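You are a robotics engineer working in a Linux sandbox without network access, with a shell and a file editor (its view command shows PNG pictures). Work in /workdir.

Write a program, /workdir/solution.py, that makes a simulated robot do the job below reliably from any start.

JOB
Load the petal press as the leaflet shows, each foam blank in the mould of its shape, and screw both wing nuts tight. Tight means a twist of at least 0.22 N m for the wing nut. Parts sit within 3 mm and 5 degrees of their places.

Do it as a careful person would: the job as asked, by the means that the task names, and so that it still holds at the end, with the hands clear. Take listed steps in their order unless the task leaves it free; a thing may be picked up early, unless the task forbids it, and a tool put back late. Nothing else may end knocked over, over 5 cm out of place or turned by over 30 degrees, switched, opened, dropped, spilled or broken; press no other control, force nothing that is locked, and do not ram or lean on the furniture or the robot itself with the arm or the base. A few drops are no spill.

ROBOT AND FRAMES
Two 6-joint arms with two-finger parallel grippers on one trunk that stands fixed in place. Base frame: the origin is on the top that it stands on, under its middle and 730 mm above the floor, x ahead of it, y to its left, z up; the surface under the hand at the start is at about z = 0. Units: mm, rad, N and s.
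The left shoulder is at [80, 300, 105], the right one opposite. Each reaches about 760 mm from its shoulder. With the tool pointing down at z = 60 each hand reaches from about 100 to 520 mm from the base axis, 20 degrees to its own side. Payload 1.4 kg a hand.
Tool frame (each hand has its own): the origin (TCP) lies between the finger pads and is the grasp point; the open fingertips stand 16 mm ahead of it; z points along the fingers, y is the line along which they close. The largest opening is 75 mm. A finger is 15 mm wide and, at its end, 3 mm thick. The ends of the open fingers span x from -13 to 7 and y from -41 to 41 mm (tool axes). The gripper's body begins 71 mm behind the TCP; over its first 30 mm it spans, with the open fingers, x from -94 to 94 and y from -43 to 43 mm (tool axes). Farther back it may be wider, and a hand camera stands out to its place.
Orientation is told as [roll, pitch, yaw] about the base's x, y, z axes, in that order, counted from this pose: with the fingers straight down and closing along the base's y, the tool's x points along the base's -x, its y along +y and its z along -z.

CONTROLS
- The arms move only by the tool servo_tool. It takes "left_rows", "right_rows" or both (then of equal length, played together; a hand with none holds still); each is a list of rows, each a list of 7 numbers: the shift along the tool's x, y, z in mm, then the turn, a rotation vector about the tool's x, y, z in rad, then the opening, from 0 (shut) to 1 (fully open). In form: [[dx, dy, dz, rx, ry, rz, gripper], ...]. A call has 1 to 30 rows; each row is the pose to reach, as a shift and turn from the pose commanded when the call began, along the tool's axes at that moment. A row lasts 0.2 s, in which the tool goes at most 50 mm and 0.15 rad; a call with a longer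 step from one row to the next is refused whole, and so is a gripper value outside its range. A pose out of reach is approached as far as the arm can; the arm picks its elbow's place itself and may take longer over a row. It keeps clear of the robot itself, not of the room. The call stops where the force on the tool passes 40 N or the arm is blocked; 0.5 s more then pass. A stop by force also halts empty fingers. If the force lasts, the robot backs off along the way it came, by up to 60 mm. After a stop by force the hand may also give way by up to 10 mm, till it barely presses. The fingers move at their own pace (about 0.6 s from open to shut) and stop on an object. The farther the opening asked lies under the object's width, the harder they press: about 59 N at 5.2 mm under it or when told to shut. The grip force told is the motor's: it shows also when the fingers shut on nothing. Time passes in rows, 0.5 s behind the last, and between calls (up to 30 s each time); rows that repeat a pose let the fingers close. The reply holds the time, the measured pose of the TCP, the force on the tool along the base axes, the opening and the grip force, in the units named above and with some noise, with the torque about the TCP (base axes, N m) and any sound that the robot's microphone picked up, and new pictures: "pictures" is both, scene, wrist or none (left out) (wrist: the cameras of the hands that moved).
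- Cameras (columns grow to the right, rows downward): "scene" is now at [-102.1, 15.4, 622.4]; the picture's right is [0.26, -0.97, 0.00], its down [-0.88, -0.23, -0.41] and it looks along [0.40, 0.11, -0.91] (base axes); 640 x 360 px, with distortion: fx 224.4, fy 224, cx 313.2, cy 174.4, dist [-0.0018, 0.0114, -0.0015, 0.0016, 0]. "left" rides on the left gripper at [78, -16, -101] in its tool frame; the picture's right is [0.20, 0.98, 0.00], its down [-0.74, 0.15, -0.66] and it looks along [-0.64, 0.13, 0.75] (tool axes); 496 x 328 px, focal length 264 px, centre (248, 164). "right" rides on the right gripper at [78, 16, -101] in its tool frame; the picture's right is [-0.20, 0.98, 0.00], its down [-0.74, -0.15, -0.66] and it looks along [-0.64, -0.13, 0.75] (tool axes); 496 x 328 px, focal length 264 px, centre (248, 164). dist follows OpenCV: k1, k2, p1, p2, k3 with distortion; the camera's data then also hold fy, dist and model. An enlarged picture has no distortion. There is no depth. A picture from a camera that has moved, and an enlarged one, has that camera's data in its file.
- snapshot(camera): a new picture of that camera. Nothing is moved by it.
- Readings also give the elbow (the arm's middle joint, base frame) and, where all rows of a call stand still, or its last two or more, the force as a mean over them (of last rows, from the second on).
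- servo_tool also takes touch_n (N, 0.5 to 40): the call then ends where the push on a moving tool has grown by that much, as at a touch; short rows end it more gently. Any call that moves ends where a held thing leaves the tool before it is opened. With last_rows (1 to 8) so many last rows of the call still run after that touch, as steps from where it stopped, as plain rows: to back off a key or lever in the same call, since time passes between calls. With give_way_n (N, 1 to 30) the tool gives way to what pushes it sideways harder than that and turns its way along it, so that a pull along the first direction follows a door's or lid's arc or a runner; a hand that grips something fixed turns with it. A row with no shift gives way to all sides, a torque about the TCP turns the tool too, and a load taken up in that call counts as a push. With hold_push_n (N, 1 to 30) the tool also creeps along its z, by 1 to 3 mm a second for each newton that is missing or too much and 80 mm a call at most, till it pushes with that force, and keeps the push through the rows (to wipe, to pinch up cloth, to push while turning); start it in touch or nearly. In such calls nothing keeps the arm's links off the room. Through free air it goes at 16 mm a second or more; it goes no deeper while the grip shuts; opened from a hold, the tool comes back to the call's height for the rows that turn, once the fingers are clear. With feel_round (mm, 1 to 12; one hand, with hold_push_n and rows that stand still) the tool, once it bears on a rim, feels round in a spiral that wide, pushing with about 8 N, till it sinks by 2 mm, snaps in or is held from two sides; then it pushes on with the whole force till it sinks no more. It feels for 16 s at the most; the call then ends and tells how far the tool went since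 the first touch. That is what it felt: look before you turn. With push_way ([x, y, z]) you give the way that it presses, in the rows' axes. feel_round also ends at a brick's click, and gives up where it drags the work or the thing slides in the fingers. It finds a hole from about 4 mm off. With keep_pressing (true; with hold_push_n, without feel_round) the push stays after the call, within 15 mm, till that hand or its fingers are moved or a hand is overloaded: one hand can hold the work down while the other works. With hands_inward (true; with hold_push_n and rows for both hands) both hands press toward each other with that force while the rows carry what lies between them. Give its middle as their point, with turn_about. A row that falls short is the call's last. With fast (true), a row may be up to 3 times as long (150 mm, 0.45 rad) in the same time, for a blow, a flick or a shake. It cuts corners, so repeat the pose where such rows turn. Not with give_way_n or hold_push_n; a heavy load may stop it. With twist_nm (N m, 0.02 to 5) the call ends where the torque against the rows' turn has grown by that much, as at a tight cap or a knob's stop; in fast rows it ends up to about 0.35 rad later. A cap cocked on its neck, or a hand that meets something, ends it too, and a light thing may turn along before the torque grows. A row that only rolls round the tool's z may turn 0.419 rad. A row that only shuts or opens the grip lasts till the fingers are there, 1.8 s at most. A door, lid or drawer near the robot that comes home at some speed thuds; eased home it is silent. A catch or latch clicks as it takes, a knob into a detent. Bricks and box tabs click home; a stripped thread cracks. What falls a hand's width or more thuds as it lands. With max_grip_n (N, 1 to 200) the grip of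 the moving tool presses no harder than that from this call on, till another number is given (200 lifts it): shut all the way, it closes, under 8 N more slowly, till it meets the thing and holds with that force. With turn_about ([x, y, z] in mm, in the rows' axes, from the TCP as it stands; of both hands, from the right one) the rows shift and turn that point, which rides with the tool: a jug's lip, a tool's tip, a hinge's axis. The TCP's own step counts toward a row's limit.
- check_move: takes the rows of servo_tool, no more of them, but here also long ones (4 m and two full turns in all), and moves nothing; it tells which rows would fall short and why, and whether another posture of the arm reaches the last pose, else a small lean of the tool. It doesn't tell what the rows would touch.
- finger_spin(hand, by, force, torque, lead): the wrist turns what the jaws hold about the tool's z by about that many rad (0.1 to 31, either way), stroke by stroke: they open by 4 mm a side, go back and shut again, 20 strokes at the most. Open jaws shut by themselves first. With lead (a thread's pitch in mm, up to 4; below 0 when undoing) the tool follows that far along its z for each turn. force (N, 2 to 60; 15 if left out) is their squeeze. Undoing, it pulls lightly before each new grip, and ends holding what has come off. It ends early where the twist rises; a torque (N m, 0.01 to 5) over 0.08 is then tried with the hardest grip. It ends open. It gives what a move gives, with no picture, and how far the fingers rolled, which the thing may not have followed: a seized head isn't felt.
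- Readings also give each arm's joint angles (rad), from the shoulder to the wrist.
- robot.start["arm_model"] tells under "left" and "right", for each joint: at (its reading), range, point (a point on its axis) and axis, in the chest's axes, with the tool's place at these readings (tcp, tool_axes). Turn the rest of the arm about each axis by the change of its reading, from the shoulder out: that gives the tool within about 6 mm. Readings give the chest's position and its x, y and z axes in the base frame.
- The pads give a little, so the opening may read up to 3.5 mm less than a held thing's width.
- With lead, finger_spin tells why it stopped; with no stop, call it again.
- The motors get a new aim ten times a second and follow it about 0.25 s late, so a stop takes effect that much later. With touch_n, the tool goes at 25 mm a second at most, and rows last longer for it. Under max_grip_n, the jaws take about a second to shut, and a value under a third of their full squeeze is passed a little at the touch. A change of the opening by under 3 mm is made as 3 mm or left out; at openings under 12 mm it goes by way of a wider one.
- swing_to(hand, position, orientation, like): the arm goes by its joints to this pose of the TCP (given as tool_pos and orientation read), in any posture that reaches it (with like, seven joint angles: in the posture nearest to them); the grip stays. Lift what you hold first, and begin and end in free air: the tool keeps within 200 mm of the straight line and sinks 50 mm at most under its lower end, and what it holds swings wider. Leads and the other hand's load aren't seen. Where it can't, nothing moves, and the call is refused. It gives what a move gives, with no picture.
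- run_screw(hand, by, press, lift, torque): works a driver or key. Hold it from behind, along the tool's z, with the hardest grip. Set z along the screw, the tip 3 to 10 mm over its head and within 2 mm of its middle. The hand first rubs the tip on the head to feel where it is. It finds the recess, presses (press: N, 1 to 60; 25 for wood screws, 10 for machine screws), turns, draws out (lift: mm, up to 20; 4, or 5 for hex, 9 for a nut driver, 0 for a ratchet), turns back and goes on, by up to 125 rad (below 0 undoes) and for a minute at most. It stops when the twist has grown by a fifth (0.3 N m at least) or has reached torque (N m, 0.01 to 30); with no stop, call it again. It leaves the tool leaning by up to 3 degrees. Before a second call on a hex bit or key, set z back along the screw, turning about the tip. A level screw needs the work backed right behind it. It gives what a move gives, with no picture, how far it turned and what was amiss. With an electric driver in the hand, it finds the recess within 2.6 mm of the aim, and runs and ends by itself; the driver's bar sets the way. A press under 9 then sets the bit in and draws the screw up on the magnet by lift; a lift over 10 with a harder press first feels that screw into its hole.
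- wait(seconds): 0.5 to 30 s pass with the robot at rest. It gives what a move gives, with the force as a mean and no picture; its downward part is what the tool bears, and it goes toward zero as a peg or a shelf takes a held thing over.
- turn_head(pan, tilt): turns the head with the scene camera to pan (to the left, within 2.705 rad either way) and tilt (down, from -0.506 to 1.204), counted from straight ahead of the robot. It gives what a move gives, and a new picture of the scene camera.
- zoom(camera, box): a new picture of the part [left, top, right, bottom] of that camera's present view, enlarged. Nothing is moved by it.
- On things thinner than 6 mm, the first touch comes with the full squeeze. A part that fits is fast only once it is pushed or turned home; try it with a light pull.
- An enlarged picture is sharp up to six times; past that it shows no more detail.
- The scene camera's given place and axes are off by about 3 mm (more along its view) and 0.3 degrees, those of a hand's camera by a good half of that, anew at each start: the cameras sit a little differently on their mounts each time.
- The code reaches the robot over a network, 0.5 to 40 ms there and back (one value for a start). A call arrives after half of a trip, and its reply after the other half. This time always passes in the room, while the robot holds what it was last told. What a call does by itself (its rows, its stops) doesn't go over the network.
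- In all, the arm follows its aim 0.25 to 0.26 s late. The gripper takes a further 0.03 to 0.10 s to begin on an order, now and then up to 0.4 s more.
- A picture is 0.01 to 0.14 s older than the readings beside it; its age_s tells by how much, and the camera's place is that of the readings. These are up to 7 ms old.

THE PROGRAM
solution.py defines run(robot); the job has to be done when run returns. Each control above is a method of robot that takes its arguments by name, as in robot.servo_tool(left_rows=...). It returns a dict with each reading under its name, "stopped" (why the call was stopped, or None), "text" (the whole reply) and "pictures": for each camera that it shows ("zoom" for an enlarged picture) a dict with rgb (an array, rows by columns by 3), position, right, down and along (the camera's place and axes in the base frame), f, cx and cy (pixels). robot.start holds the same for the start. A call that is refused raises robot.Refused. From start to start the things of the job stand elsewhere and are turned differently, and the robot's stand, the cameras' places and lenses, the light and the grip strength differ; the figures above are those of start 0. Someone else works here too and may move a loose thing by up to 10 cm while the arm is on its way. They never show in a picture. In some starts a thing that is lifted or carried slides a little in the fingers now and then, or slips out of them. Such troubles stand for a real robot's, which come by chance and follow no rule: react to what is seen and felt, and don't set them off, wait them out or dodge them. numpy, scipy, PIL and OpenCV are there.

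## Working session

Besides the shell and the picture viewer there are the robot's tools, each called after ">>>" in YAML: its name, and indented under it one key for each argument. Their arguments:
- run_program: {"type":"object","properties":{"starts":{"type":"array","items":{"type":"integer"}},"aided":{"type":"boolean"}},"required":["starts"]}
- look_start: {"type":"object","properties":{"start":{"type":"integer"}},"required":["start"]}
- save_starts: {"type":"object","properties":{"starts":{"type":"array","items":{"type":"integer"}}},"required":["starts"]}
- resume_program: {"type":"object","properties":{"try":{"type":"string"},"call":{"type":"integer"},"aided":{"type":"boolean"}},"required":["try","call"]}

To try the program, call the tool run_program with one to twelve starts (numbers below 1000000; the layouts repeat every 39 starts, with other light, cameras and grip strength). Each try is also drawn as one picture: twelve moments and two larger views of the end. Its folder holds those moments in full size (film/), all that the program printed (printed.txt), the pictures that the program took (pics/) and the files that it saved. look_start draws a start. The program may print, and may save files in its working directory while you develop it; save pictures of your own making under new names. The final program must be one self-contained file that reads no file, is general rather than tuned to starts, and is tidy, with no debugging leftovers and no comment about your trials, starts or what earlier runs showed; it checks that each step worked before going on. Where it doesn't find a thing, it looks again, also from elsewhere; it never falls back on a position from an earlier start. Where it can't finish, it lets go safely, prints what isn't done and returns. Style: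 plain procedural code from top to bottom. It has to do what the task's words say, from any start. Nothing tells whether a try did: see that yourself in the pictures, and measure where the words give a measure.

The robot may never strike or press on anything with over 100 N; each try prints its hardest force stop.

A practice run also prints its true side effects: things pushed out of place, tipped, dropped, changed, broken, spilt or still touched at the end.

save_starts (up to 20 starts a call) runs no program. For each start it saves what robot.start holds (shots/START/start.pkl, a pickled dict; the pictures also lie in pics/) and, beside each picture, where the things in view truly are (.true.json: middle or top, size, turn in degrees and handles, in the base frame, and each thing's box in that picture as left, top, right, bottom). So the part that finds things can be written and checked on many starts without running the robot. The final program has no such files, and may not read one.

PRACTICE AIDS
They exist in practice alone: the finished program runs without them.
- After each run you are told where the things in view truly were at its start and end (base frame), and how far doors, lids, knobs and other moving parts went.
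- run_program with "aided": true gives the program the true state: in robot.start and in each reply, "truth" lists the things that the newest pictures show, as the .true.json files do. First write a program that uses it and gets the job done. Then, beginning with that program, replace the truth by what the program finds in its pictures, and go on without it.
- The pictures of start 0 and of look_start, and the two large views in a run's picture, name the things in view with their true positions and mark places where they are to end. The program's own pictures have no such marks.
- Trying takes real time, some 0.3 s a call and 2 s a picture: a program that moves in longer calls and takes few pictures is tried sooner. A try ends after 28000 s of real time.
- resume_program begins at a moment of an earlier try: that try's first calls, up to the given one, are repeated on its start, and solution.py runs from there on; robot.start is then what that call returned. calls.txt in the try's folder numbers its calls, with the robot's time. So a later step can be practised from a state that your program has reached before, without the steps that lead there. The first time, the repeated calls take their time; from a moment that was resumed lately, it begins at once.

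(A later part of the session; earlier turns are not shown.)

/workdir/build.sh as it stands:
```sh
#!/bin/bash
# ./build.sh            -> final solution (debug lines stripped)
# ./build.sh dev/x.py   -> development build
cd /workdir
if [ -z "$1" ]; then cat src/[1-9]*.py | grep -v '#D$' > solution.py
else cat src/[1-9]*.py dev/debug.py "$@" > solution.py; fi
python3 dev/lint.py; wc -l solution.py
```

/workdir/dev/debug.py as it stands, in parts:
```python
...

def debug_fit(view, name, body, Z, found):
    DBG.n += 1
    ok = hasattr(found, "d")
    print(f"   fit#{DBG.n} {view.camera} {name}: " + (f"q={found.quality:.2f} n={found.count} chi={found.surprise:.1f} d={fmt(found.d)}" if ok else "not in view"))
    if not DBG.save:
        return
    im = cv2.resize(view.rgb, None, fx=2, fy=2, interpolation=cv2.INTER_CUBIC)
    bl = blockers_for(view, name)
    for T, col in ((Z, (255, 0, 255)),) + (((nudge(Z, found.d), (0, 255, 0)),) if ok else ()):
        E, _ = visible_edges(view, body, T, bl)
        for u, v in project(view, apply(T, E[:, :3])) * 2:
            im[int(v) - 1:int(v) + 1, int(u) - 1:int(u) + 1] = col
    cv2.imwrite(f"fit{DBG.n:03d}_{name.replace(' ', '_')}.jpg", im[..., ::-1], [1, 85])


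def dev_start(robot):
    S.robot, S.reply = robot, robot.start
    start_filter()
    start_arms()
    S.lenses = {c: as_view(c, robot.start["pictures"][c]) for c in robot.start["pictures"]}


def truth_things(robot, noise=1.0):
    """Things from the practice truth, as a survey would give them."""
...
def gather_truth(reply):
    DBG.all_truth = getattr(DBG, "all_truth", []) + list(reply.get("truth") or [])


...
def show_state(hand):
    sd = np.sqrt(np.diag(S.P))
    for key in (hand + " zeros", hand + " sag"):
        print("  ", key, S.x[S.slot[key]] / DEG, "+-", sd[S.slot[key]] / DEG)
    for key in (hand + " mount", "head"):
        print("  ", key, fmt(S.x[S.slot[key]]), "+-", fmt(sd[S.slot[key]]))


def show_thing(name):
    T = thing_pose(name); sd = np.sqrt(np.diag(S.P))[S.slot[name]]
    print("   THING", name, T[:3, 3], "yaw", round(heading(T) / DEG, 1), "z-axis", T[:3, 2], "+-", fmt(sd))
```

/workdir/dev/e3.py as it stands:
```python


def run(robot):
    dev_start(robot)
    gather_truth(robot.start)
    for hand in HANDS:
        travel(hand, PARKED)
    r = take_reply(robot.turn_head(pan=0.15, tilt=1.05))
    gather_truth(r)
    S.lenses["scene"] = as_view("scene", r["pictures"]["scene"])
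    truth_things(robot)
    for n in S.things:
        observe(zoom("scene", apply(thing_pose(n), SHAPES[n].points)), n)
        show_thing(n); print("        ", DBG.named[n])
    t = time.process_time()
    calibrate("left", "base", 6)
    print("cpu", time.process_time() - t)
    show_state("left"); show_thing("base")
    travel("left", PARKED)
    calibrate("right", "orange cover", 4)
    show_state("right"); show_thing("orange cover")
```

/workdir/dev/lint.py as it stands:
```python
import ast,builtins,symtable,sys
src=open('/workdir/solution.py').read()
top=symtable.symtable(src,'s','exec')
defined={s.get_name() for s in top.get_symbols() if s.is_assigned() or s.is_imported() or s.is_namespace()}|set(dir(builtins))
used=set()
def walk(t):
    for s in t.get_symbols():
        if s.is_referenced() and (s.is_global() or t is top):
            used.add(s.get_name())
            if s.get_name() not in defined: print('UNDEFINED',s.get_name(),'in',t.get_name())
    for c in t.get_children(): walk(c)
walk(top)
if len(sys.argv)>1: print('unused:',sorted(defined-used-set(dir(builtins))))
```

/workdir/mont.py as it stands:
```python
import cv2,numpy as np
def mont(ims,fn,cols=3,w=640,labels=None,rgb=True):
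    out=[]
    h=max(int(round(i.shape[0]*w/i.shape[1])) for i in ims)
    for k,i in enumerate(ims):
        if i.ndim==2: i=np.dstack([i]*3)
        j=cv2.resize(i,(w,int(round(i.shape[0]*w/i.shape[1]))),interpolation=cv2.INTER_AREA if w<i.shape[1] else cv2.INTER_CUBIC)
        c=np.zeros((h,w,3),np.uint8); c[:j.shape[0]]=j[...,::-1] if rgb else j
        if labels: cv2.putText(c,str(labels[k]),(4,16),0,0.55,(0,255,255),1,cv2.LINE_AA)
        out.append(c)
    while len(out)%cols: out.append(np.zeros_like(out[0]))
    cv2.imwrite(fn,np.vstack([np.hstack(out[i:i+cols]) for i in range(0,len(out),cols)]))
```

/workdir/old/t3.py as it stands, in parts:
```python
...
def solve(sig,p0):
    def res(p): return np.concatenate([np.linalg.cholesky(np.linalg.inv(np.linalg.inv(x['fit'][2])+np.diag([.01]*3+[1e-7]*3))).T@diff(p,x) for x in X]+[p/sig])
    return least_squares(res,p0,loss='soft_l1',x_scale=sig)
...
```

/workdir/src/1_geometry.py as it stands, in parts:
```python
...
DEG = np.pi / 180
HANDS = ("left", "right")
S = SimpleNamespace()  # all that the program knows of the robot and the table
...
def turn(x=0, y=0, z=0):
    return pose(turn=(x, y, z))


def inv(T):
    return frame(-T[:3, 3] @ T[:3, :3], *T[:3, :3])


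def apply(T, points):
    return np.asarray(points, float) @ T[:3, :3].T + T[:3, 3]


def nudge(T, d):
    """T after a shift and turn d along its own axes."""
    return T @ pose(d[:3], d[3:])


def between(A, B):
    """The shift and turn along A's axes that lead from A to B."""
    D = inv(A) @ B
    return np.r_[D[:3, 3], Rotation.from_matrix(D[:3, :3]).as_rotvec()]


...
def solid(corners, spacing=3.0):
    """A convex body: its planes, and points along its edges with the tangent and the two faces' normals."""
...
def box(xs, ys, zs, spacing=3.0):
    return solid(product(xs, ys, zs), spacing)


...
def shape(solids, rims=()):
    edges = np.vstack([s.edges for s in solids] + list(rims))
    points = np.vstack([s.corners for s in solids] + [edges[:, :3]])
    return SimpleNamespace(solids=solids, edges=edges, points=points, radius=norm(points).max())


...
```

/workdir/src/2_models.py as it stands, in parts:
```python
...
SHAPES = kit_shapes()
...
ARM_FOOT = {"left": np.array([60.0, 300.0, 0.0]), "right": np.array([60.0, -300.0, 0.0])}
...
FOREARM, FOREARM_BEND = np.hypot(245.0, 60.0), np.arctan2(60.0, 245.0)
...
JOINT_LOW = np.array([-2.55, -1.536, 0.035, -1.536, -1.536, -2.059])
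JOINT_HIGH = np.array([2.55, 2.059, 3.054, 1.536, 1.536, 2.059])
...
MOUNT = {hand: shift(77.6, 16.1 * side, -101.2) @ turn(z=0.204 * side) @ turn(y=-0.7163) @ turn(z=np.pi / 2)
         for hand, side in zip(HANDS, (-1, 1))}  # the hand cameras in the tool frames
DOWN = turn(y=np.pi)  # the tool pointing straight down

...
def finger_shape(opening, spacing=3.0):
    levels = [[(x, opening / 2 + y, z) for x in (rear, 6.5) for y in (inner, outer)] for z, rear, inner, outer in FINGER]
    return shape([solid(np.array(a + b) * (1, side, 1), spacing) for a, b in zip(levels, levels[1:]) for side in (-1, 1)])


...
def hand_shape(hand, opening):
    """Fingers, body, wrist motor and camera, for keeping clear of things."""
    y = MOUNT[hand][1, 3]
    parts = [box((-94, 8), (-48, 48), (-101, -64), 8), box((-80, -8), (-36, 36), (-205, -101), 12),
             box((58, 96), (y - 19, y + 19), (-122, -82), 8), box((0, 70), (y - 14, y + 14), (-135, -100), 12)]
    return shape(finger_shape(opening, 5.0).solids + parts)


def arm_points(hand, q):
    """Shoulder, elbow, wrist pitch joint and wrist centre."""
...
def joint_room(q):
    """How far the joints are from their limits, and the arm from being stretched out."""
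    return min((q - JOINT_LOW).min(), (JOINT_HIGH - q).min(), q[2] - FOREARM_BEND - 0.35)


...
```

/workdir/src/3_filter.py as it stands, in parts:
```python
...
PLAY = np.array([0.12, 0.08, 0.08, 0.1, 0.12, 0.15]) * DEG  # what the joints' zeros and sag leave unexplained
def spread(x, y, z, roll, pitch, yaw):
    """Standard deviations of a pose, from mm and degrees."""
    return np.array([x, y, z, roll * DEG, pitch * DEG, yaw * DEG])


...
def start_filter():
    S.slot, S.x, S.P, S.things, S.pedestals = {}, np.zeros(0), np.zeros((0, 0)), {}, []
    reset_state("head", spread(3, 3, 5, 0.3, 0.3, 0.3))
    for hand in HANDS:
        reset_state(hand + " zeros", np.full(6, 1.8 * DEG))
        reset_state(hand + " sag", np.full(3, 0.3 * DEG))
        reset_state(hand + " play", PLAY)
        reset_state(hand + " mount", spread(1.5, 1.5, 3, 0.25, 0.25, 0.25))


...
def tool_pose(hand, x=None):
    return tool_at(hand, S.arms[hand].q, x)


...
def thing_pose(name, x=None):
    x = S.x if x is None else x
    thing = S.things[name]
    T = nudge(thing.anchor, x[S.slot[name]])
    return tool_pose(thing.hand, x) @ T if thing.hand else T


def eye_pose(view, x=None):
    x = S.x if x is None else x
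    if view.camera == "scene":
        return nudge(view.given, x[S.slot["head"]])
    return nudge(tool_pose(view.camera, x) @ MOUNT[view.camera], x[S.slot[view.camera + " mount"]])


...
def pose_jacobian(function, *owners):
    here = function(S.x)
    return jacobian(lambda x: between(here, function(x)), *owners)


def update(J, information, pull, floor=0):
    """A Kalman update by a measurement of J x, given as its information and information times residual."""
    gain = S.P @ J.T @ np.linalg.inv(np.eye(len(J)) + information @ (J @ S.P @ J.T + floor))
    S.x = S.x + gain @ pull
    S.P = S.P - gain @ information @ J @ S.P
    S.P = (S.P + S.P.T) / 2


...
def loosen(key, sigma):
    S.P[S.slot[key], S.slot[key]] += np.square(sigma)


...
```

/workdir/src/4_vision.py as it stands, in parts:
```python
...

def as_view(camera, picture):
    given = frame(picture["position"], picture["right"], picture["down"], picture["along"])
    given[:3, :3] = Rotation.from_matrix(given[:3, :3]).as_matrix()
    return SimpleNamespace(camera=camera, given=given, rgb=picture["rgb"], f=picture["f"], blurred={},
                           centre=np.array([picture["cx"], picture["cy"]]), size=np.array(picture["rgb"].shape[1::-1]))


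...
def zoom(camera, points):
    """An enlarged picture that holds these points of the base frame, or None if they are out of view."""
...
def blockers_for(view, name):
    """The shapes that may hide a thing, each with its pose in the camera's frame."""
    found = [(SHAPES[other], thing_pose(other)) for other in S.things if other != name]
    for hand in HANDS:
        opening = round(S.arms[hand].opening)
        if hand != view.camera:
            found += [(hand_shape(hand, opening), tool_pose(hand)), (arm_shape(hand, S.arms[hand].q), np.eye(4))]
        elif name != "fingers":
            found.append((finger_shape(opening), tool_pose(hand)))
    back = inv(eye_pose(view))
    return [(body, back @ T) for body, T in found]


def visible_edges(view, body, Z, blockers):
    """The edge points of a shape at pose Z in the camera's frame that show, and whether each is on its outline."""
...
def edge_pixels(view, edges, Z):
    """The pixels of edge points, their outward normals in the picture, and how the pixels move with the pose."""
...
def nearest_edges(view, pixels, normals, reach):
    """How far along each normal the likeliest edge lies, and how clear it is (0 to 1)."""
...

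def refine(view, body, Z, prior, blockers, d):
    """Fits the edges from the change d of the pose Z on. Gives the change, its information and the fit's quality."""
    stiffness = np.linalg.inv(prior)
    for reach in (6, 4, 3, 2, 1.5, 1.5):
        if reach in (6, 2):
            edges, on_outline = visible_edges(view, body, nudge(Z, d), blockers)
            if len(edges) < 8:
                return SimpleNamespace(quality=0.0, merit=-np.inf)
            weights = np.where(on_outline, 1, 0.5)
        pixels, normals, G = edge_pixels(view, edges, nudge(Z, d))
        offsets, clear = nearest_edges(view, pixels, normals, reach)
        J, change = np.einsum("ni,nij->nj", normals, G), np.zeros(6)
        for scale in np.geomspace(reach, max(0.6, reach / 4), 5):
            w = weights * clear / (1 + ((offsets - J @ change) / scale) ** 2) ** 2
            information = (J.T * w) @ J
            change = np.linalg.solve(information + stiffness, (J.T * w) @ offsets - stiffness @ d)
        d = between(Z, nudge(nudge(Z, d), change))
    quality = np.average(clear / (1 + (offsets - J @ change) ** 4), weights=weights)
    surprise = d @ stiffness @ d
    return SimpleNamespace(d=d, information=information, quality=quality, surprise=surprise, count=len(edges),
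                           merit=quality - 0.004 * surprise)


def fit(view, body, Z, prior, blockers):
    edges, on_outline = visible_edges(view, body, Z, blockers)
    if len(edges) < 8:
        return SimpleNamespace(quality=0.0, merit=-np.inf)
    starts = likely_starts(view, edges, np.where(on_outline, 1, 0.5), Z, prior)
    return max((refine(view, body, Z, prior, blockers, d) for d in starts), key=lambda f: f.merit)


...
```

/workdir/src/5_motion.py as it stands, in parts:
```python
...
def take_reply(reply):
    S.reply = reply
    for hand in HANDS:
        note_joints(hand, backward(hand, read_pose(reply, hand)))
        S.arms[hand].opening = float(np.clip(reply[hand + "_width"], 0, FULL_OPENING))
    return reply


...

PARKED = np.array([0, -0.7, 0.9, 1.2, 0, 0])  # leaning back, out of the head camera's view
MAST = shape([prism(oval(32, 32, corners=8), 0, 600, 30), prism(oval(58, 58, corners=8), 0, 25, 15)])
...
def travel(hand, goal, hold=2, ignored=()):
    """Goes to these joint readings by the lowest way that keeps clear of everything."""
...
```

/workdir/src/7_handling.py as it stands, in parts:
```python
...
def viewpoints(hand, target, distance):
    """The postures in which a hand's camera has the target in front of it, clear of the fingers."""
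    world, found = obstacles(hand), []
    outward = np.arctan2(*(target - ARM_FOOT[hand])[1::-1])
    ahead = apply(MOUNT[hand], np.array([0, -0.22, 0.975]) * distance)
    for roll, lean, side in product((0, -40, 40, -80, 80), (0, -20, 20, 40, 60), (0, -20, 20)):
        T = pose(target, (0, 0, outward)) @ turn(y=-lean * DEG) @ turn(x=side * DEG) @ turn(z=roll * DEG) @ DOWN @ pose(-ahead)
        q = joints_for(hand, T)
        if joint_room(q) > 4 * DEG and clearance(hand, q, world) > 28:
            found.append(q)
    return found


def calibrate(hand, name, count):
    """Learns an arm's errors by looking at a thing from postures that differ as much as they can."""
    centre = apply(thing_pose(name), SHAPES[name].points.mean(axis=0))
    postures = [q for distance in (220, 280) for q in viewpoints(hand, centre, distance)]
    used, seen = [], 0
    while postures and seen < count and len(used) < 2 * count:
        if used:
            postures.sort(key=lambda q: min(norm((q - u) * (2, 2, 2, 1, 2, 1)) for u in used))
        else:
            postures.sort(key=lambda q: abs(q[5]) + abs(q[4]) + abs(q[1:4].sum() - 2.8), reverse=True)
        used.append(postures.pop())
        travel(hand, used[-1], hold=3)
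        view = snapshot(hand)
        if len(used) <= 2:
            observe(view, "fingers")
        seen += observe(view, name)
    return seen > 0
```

```bash
cd /workdir; grep -v "^         " runs/013_start6/printed.txt | head -70 | cut -c1-170; cat > dev/fits.py <<'E'
import sys,glob,cv2
sys.path.insert(0,'/workdir')
from mont import mont
d=sorted(glob.glob(f'/workdir/runs/{sys.argv[1]}*'))[-1]
ids=[]
for a in sys.argv[2].split(','):
    ids+=list(range(int(a.split('-')[0]),int(a.split('-')[-1])+1))
fs=[f for i in ids for f in glob.glob(f'{d}/**/fit{i:03d}_*.jpg',recursive=True)]
cols=int(sys.argv[3]) if len(sys.argv)>3 else 3
mont([cv2.imread(f) for f in fs],'/workdir/pics/a.png',cols=cols,w=int(sys.argv[4]) if len(sys.argv)>4 else 1680//cols,labels=[f.split('/')[-1][3:-4] for f in fs],rgb=False)
E
python3 dev/fits.py 013 16-27,30-33 4
```

```text
   travel left h=0 margin=5 ends 30 30
   travel right h=0 margin=5 ends 30 30
   fit#1 scene base: q=0.87 n=493 chi=8.8 d=[-10.76  -6.47  -4.78  -0.21   0.58   0.13]
   THING base [317.82 214.82  -0.01] yaw 173.1 z-axis [-0. -0.  1.] +- [1.78 1.78 0.2  0.05 0.05 0.27]
   fit#2 scene bar: q=0.94 n=212 chi=0.0 d=[ 0.25 -0.11  0.05 -0.05 -0.23 -0.14]
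   THING bar [437.14  98.94   0.05] yaw -1.1 z-axis [-0.  0.  1.] +- [1.46 1.43 1.26 0.57 0.23 0.26]
   fit#3 scene leaf: q=0.90 n=104 chi=1.9 d=[-1.14 -1.37  0.33  0.14  2.23  2.2 ]
   THING leaf [374.32 385.73  14.78] yaw -87.9 z-axis [-0.   -0.04  1.  ] +- [1.29 1.5  1.6  0.74 0.7  0.61]
   fit#4 scene lily: q=0.95 n=92 chi=0.1 d=[-0.75 -0.11  0.18 -0.36  0.28  0.24]
   THING lily [479.95 385.53  14.67] yaw -89.8 z-axis [ 0.01 -0.    1.  ] +- [1.27 1.5  1.47 0.57 0.63 0.75]
   fit#5 scene tulip: q=0.93 n=80 chi=0.5 d=[-0.7  -1.11 -0.07 -0.41  0.45  0.66]
   THING tulip [269.18 385.61  14.41] yaw -89.4 z-axis [ 0.01 -0.01  1.  ] +- [1.18 1.24 1.59 0.76 0.63 0.75]
   fit#6 scene teal mould: not in view
   THING teal mould [205. 590.   5.] yaw -146.0 z-axis [0. 0. 1.] +- [2. 2. 2. 4. 4. 2.]
   fit#7 scene blue mould: q=0.93 n=252 chi=1.0 d=[-1.76 -0.77  0.64 -0.23  0.31  0.8 ]
   THING blue mould [358.66 551.53   6.55] yaw -98.2 z-axis [ 0.   -0.01  1.  ] +- [1.2  1.21 1.21 0.33 0.2  0.23]
   fit#8 scene orange mould: q=0.92 n=300 chi=1.5 d=[ 0.91  1.68  0.43 -0.37  3.49 -0.2 ]
   THING orange mould [544.79 521.3    5.41] yaw -3.2 z-axis [0.06 0.   1.  ] +- [1.33 1.23 1.15 0.25 0.2  0.23]
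   fit#9 scene teal cover: q=0.90 n=280 chi=3.4 d=[2.22 2.57 0.42 0.7  3.78 0.42]
   THING teal cover [197.08 -53.63   5.21] yaw -158.6 z-axis [-0.07 -0.01  1.  ] +- [1.09 1.   1.17 0.48 0.33 0.19]
   fit#10 scene orange cover: q=0.93 n=280 chi=2.2 d=[-2.56  1.39  1.17  0.42  0.43 -0.76]
   THING orange cover [ 363.62 -143.43    6.89] yaw 104.3 z-axis [0.01 0.01 1.  ] +- [0.81 1.21 1.18 0.31 0.3  0.25]
   fit#11 scene blue cover: q=0.85 n=280 chi=1.8 d=[ 2.4  -0.41  1.68 -0.68 -0.3   0.11]
   THING blue cover [ 505.68 -213.98    7.33] yaw -95.9 z-axis [0.01 0.   1.  ] +- [0.8  1.21 1.09 0.27 0.31 0.32]
   fit#12 scene washer 1: q=0.89 n=76 chi=0.4 d=[-1.31 -0.15  0.25 -0.46  0.05  0.02]
   THING washer 1 [315.14  33.83  14.21] yaw 90.0 z-axis [-0.01  0.    1.  ] +- [0.68 1.22 1.67 1.28 1.95 1.99]
   fit#13 scene washer 2: q=0.89 n=75 chi=0.8 d=[-1.81 -0.01  0.32 -0.56 -0.15  0.02]
   THING washer 2 [315.01 -28.62  14.26] yaw 90.0 z-axis [-0.01 -0.    1.  ] +- [0.66 1.22 1.67 1.27 1.95 2.  ]
   fit#14 scene nut 1: q=0.77 n=150 chi=3.4 d=[ -1.13  -0.81  -0.93  -2.21   0.1  -17.96]
   THING nut 1 [229.3   66.82   7.26] yaw 110.7 z-axis [0.93 0.37 0.04] +- [0.75 1.62 0.98 1.32 0.79 1.67]
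   fit#15 scene nut 2: q=0.77 n=151 chi=1.3 d=[0.74 0.16 0.94 2.86 0.65 2.41]
   THING nut 2 [ 67.76 -90.83   9.13] yaw -55.4 z-axis [-0.82 -0.57 -0.05] +- [0.95 1.8  0.66 0.88 0.47 1.71]
   travel left h=0 margin=5 ends 30 30
   fit#16 left fingers: q=0.49 n=329 chi=1.7 d=[-1.94 -0.85  0.24 -0.12 -0.    0.06]
   fit#17 left base: not in view
   travel left h=0 margin=1 ends 21 30
   fit#18 left fingers: q=0.44 n=329 chi=0.3 d=[ 0.02 -0.02 -0.17 -0.01 -0.02 -0.01]
   fit#19 left base: not in view
   travel left h=330 margin=-31 ends -28 30
   fit#20 left base: q=0.78 n=225 chi=2.5 d=[-8.09 13.9   6.35  2.01  2.33  0.52]
   travel left h=330 margin=-6 ends 23 30
   fit#21 left base: not in view
   travel left h=0 margin=4 ends 30 30
   fit#22 left base: not in view
   travel left h=0 margin=3 ends 30 19
   fit#23 left base: q=0.75 n=110 chi=11.8 d=[ 4.35 -6.04 -4.04 -0.7   0.53 -0.38]
   travel left h=210 margin=5 ends 8 30
   fit#24 left base: q=0.68 n=181 chi=10.6 d=[ 3.    4.67 -0.62 -0.02 -0.03 -0.59]
   travel left h=160 margin=5 ends 22 30
   fit#25 left base: not in view
   travel left h=210 margin=5 ends 30 30
   fit#26 left base: q=0.69 n=187 chi=61.0 d=[ 2.39  7.42  3.56  0.75  0.16 -0.91]
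   travel left h=210 margin=5 ends 22 30
   fit#27 left base: not in view
   travel left h=210 margin=5 ends 9 30
   fit#28 left base: not in view
   travel left h=260 margin=5 ends 12 30
   fit#29 left base: q=0.16 n=24 chi=0.1 d=[ 0.31 -0.08 -0.19 -0.   -0.04 -0.  ]
cpu 4.211423529
   left zeros [ 1.16  1.69 -1.53  2.97 -2.06 -0.84] +- [0.18 0.34 0.37 0.24 0.2  0.26]
   left sag [0.06 0.04 0.07] +- [0.29 0.27 0.25]
   left mount [ 1.12 -0.98 -1.34  0.04  0.05 -0.09] +- [0.45 0.31 0.25 0.12 0.16 0.13]
   head [ 1.27  0.35 -9.49 -0.51  0.09  0.13] +- [1.38 1.59 0.71 0.11 0.09 0.1 ]
   THING base [318.33 214.79  -0.03] yaw 173.1 z-axis [-0. -0.  1.] +- [0.56 0.57 0.2  0.05 0.05 0.14]
   travel left h=0 margin=1 ends -6 30
   travel right h=260 margin=5 ends 30 30
   fit#30 right fingers: q=0.44 n=332 chi=0.7 d=[-0.6   0.27  0.86  0.04  0.1   0.14]
   fit#31 right orange cover: q=0.52 n=121 chi=7.5 d=[-65.45  12.85 -12.96   1.36   5.14  -4.13]
   travel right h=330 margin=-40 ends 14 30
   fit#32 right fingers: q=0.46 n=332 chi=0.8 d=[-0.93  0.55  0.86  0.05 -0.08  0.09]
```

View /workdir/pics/a.png

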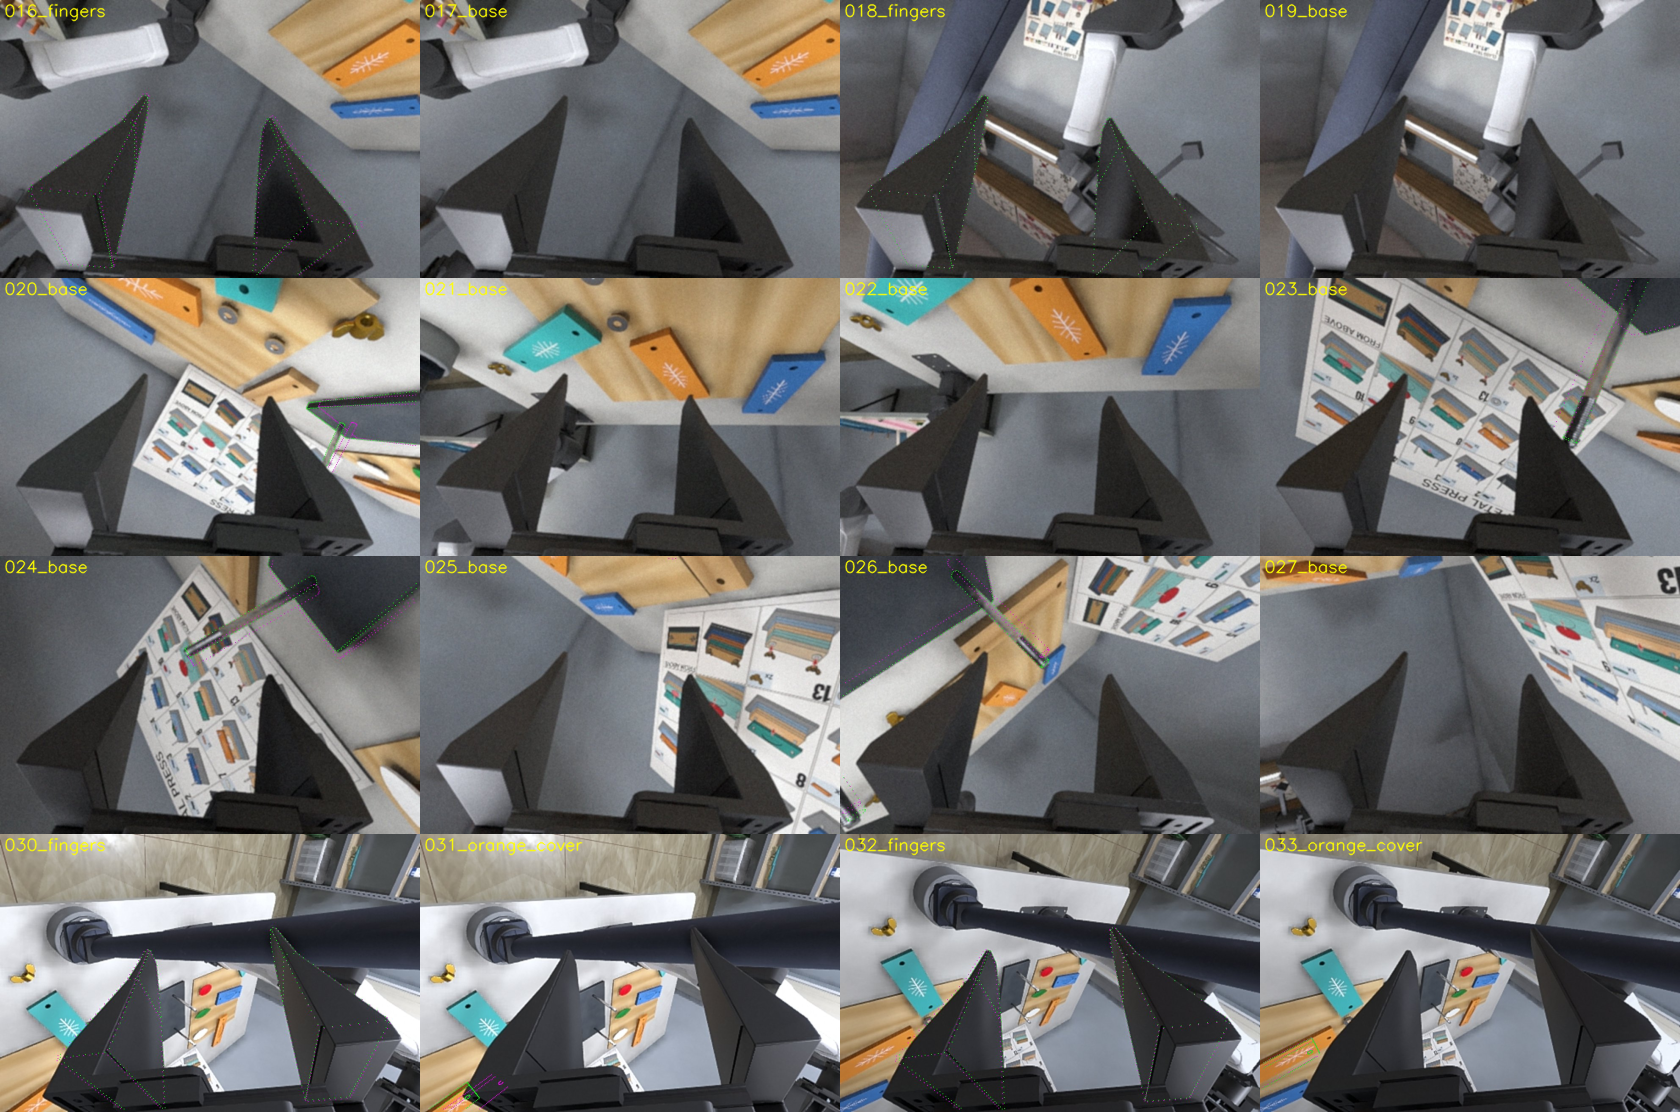

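```bash
cd /workdir; python3 - <<'E'
def sub(p,a,b,n=1):
    s=open(p).read(); assert a in s,(p,a); open(p,'w').write(s.replace(a,b) if n==0 else s.replace(a,b,n))
sub('src/5_motion.py','PARKED = np.array([0, -0.7, 0.9, 1.2, 0, 0])','PARKED = np.array([0, -0.7, 1.7, 0.6, 0, 0])')
sub('src/2_models.py','''    return shape([solid(np.array(a + b) * (1, side, 1), spacing) for a, b in zip(levels, levels[1:]) for side in (-1, 1)])
''','''    fingers = shape([solid(np.array(a + b) * (1, side, 1), spacing) for a, b in zip(levels, levels[1:]) for side in (-1, 1)])
    fingers.edges = fingers.edges[(np.abs(fingers.edges[:, 5]) > 0.1) | (fingers.edges[:, 2] > 0)]  # not the seams
    return fingers
''')
sub('src/2_models.py','parts = [box((-94, 8), (-48, 48), (-101, -64), 8), box(','parts = [*HAND_BODY.solids, box(')
sub('src/2_models.py','DOWN = turn(y=np.pi)','HAND_BODY = shape([box((-94, 8), (-48, 48), (-101, -64), 8)])\nDOWN = turn(y=np.pi)')
sub('src/2_models.py','''    """How far the joints are from their limits, and the arm from being stretched out."""
    return min((q - JOINT_LOW).min(), (JOINT_HIGH - q).min(), q[2] - FOREARM_BEND - 0.35)''','''    """How far the joints are from their limits, and the arm from being stretched out or over its own foot."""
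    out = (arm_points("left", np.r_[0, q[1:]])[-1] - ARM_FOOT["left"])[0]
    return min((q - JOINT_LOW).min(), (JOINT_HIGH - q).min(), q[2] - FOREARM_BEND - 0.35, (out - 70) / 300)''')
sub('src/4_vision.py','''        elif name != "fingers":
            found.append((finger_shape(opening), tool_pose(hand)))''','''        else:
            found += [(HAND_BODY, tool_pose(hand))] + [(finger_shape(opening), tool_pose(hand))] * (name != "fingers")''')
sub('src/3_filter.py','spread(3, 3, 5, 0.3, 0.3, 0.3)','spread(3, 3, 7, 0.35, 0.35, 0.35)')
E
cat > dev/sub.py <<'E'
def sub(p,a,b,n=1):
    p='/workdir/'+p; s=open(p).read(); assert a in s,(p,a); open(p,'w').write(s.replace(a,b) if n==0 else s.replace(a,b,n))
def redef(p,name,new):
    """replace a top-level function"""
    import re
    p='/workdir/'+p; s=open(p).read(); m=re.search(r'^def '+name+r'\(.*?(?=^\S|\Z)',s.replace('\n\n\n','\n\n\n'),re.S|re.M)
    i=s.index('\ndef '+name+'(')+1; j=s.index('\n\n\n',i)
    open(p,'w').write(s[:i]+new.strip('\n')+s[j:])
E
sed -i 's/show_thing(n); print("        ", DBG.named\[n\])/pass/' dev/e3.py; ./build.sh dev/e3.py
```

```text
942 solution.py
```

>>> run_program:
  starts: [6]
  aided: true

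```text
start 6: the program ran to its end; ended at 75 s after 45 calls; force stops 0; side effects: none; picture: runs/014_start6/film.png
truly, at the start (base frame, mm): press base middle [317.0, 214.0, 59.0], turned 173.0 degrees; petal mould middle [359.0, 550.0, 12.0], turned -99.0 degrees; leaf blank middle [375.0, 385.0, 16.0], turned -90.0 degrees; mould cover middle [506.0, -212.0, 12.0], turned -96.0 degrees; petal mould middle [544.0, 520.0, 11.0], turned -3.0 degrees; lily blank middle [480.0, 385.0, 16.0], turned -90.0 degrees; mould cover middle [364.0, -141.0, 12.0], turned 105.0 degrees; petal mould middle [205.0, 590.0, 11.0], turned -146.0 degrees; tulip blank middle [270.0, 385.0, 16.0], turned -90.0 degrees; mould cover middle [198.0, -51.0, 11.0], turned -159.0 degrees; clamp bar middle [437.0, 99.0, 7.0], turned -1.0 degrees; washer middle [315.0, 35.0, 15.0], turned 90.0 degrees; washer middle [315.0, -27.0, 15.0], turned 90.0 degrees; wing nut middle [59.0, -96.0, 9.0], turned -56.0 degrees; wing nut middle [240.0, 72.0, 8.0], turned 111.0 degrees; parts board middle [375.0, 485.0, 7.0], turned -90.0 degrees
truly, at the end (base frame, mm): press base middle [317.0, 214.0, 59.0], turned 173.0 degrees; petal mould middle [359.0, 550.0, 12.0], turned -99.0 degrees; leaf blank middle [375.0, 385.0, 16.0], turned -90.0 degrees; mould cover middle [506.0, -212.0, 12.0], turned -96.0 degrees; petal mould middle [544.0, 520.0, 11.0], turned -3.0 degrees; lily blank middle [480.0, 385.0, 16.0], turned -90.0 degrees; mould cover middle [364.0, -141.0, 12.0], turned 105.0 degrees; petal mould middle [205.0, 590.0, 11.0], turned -146.0 degrees; tulip blank middle [270.0, 385.0, 16.0], turned -90.0 degrees; mould cover middle [198.0, -51.0, 11.0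], turned -159.0 degrees; clamp bar middle [437.0, 99.0, 7.0], turned -1.0 degrees; washer middle [315.0, 35.0, 15.0], turned 90.0 degrees; washer middle [315.0, -27.0, 15.0], turned 90.0 degrees; wing nut middle [59.0, -96.0, 9.0], turned -56.0 degrees; wing nut middle [240.0, 72.0, 8.0], turned 111.0 degrees; parts board middle [375.0, -95.0, 7.0], turned -90.0 degrees
t base: q=0.76 n=423 chi=6.9 d=[-11.6    4.51   9.64  -1.16   2.88  -1.17]
   travel left h=160 margin=3 ends 30 29
   fit#18 left fingers: q=0.79 n=146 chi=0.1 d=[-0.06  0.02  0.08 -0.03  0.01 -0.01]
   fit#19 left base: q=0.54 n=455 chi=16.9 d=[-1.31 -4.99 -2.19 -0.9   0.77  0.4 ]
   travel left h=160 margin=1 ends 29 30
   fit#20 left base: q=0.79 n=480 chi=8.8 d=[ 1.86 -2.64 -0.65 -0.73 -0.3   0.16]
   travel left h=160 margin=5 ends 30 30
   fit#21 left base: q=0.65 n=335 chi=6.5 d=[ 1.92 -0.36 -2.16 -0.25 -0.44 -0.24]
   travel left h=0 margin=0 ends 30 30
   fit#22 left base: q=0.33 n=413 chi=3.8 d=[-0.54 -2.25 -0.21 -0.24  0.09  0.28]
   travel left h=210 margin=3 ends 30 24
   fit#23 left base: q=0.69 n=356 chi=21.3 d=[ 3.55 -2.12 -0.58 -0.13 -0.24  0.48]
   travel left h=210 margin=4 ends 26 30
   fit#24 left base: q=0.73 n=320 chi=12.4 d=[-1.04 -2.55 -0.64  0.03  0.4   0.12]
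cpu 3.1178871239999992
   left zeros [ 2.28  1.46 -0.76  1.8  -1.99  0.06] +- [0.14 0.21 0.33 0.12 0.08 0.21]
   left sag [-0.26  0.24  0.2 ] +- [0.17 0.29 0.24]
   left mount [ 1.71 -1.31 -0.99  0.04 -0.27 -0.13] +- [0.39 0.23 0.24 0.08 0.13 0.11]
   head [  1.79   1.34 -10.32  -0.52   0.06   0.06] +- [1.26 1.55 0.68 0.11 0.09 0.09]
   THING base [316.54 214.44   0.02] yaw 173.2 z-axis [-0. -0.  1.] +- [0.42 0.51 0.19 0.05 0.05 0.12]
   travel left h=0 margin=5 ends 30 30
   travel right h=0 margin=5 ends 30 30
   fit#25 right fingers: q=0.83 n=146 chi=0.2 d=[-0.75  0.07  0.75  0.01 -0.08  0.02]
   fit#26 right orange cover: q=0.87 n=250 chi=3.9 d=[ 3.19  2.12 -3.36  2.08 -2.15 -1.16]
   travel right h=0 margin=5 ends 30 30
   fit#27 right fingers: q=0.80 n=146 chi=0.1 d=[-0.02 -0.02 -0.    0.03 -0.05 -0.  ]
   fit#28 right orange cover: q=0.90 n=280 chi=2.7 d=[-0.08  1.17 -3.68  0.9   0.16 -0.19]
   travel right h=160 margin=5 ends 30 30
   fit#29 right orange cover: q=0.92 n=272 chi=8.4 d=[-2.52 -0.6  -1.29  0.28 -0.52 -0.13]
   travel right h=0 margin=5 ends 30 30
   fit#30 right orange cover: q=0.80 n=241 chi=12.1 d=[-3.35  0.93  1.8   0.08  0.24  0.03]
   right zeros [ 1.01 -0.78  0.17 -0.72 -1.67 -1.34] +- [0.16 0.33 0.47 0.37 0.16 0.26]
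   right sag [0.26 0.04 0.32] +- [0.2  0.29 0.26]
   right mount [-0.17  0.13 -1.39  0.05 -0.02 -0.03] +- [0.44 0.27 0.25 0.11 0.16 0.11]
   head [ 3.29 -0.17 -9.57 -0.58 -0.06 -0.06] +- [1.16 1.49 0.64 0.11 0.08 0.08]
   THING orange cover [ 364.11 -142.63    6.49] yaw 104.7 z-axis [0.02 0.01 1.  ] +- [0.58 0.74 0.97 0.22 0.16 0.15]
```

```bash
cd /workdir; python3 dev/fits.py 014 17,19-24,26,29 3
```

```text
(no output)
```

View /workdir/pics/a.png

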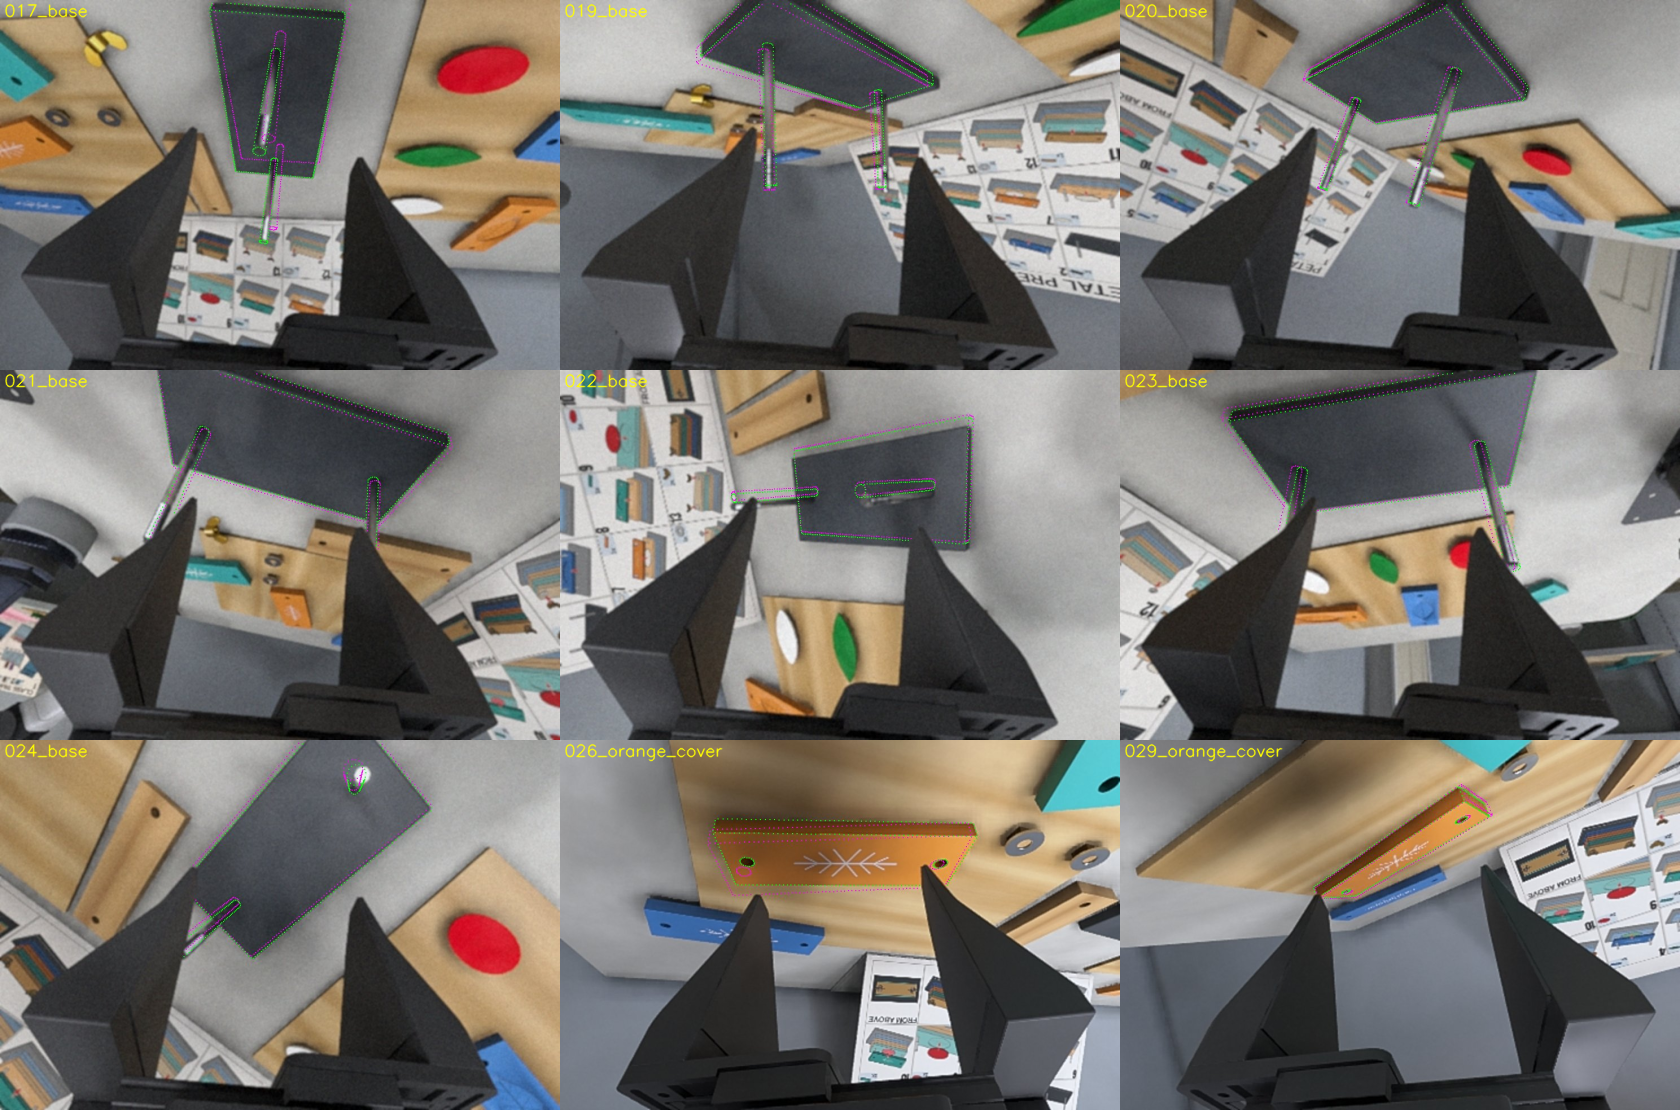

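```bash
cd /workdir; python3 - <<'E'
import sys; sys.path.insert(0,'dev')
from sub import *
redef('src/4_vision.py','refine','''
def refine(view, body, Z, prior, blockers, d):
    """Fits the edges from the change d of the pose Z on; blur may swell or shrink the outline a little."""
    stiffness = block_diag(np.linalg.inv(prior), 1 / 0.35 ** 2)
    for reach in (6, 4, 3, 2, 1.5, 1.5):
        if reach in (6, 2):
            edges, on_outline = visible_edges(view, body, nudge(Z, d), blockers)
            if len(edges) < 8:
                return NO_FIT
            weights = np.where(on_outline, 1, 0.5)
        pixels, normals, G = edge_pixels(view, edges, nudge(Z, d))
        offsets, clear = nearest_edges(view, pixels, normals, reach)
        J, change = np.c_[np.einsum("ni,nij->nj", normals, G), on_outline], np.zeros(7)
        for scale in np.geomspace(reach, max(0.6, reach / 4), 5):
            w = weights * clear / (1 + ((offsets - J @ change) / scale) ** 2) ** 2
            H = (J.T * w) @ J
            change = np.linalg.solve(H + stiffness, (J.T * w) @ offsets - stiffness[:, :6] @ d)
        d = between(Z, nudge(nudge(Z, d), change[:6]))
    quality = np.average(clear / (1 + (offsets - J @ change) ** 4), weights=weights)
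    information = H[:6, :6] - np.outer(H[6, :6], H[6, :6]) / (H[6, 6] + stiffness[6, 6])
    return SimpleNamespace(d=d, information=information, pull=(stiffness[:6, :6] + information) @ d, quality=quality,
                           count=len(edges),  #D
                           merit=quality - 0.004 * d @ stiffness[:6, :6] @ d)
''')
sub('src/4_vision.py','return SimpleNamespace(quality=0.0, merit=-np.inf)','return NO_FIT')
sub('src/4_vision.py','def as_view(','NO_FIT = SimpleNamespace(quality=0.0, merit=-np.inf)\n\n\ndef as_view(')
redef('src/4_vision.py','observe','''
def observe(view, name, least=0.55):
    """Fits a thing, or the camera's own fingers, in a picture just taken, and learns from it if it is there."""
    if view is None:
        return False
    if name == "fingers":
        body, target = finger_shape(S.arms[view.camera].opening), lambda x: tool_pose(view.camera, x)
    else:
        body, target = SHAPES[name], lambda x: thing_pose(name, x)

    def relative(x):
        return inv(eye_pose(view, x)) @ target(x)

    J = pose_jacobian(relative, name, "head" if view.camera == "scene" else view.camera)
    floor = np.diag(spread(0.2, 0.2, 0.2, 0.1, 0.1, 0.1) ** 2)
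    Z, prior, blockers = relative(S.x), J @ S.P @ J.T + floor, blockers_for(view, name)
    found = fit(view, body, Z, prior, blockers)
    if found.quality < 0.72 and name != "fingers":
        wider = fit(view, body, Z, 4 * prior + np.diag(spread(4, 4, 1, 0.5, 0.5, 2.5) ** 2), blockers)
        found = wider if wider.quality > found.quality + 0.1 else found
    if found.quality < least:
        debug_fit(view, name, body, Z, found, 0)  #D
        return False
    d = np.linalg.solve(np.linalg.inv(prior) + found.information, found.pull)
    surprise = d @ np.linalg.solve(prior, d)
    debug_fit(view, name, body, Z, found, surprise)  #D
    if surprise > 25 and name != "fingers":
        loosen(name, np.abs(found.d) * ((1, 1, 0, 0, 0, 1) if name == "base" else 1))
        if view.camera != "scene":
            loosen(view.camera + " play", 2 * PLAY)
    update(J, found.information, found.pull, floor)
    return True
''')
sub('dev/debug.py','def debug_fit(view, name, body, Z, found):','def debug_fit(view, name, body, Z, found, chi):')
sub('dev/debug.py','{found.surprise:.1f}','{chi:.1f}')
sub('src/7_handling.py','''        if joint_room(q) > 4 * DEG and clearance''','''        steep = (target - apply(T, MOUNT[hand][:3, 3]))[2] < -0.6 * distance
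        if steep and joint_room(q) > 4 * DEG and clearance''')
sub('src/7_handling.py','(0, -20, 20, 40, 60), (0, -20, 20)','(0, -30, -15, 15, 30, 45), (0, -20, 20)')
sub('src/7_handling.py','seen += observe(view, name)','seen += observe(view, name, 0.62)')
sub('src/7_handling.py','for distance in (220, 280)','for distance in (230, 290)')
sub('src/7_handling.py','centre = apply(thing_pose(name), SHAPES[name].points.mean(axis=0))','centre = apply(thing_pose(name), SHAPES[name].points.mean(axis=0) * 0.6)')
E
cat > dev/e3.py <<'E'


def run(robot):
    dev_start(robot)
    gather_truth(robot.start)
    for hand in HANDS:
        travel(hand, PARKED)
    r = take_reply(robot.turn_head(pan=0.15, tilt=1.05))
    gather_truth(r)
    S.lenses["scene"] = as_view("scene", r["pictures"]["scene"])
    truth_things(robot)
    for n in ("base", "orange cover", "lily"):
        observe(zoom("scene", apply(thing_pose(n), SHAPES[n].points)), n)
    calibrate("left", "base", 14)
    show_state("left"); show_thing("base")
E
./build.sh dev/e3.py
cat > dev/pr.sh <<'E'
#!/bin/bash
# print filtered printed.txt of runs matching prefix
for d in /workdir/runs/$1*; do echo "== $d"; grep -E "${2:-.}" $d/printed.txt | cut -c1-${3:-170}; done
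E
chmod +x dev/pr.sh
```

```text
951 solution.py
```

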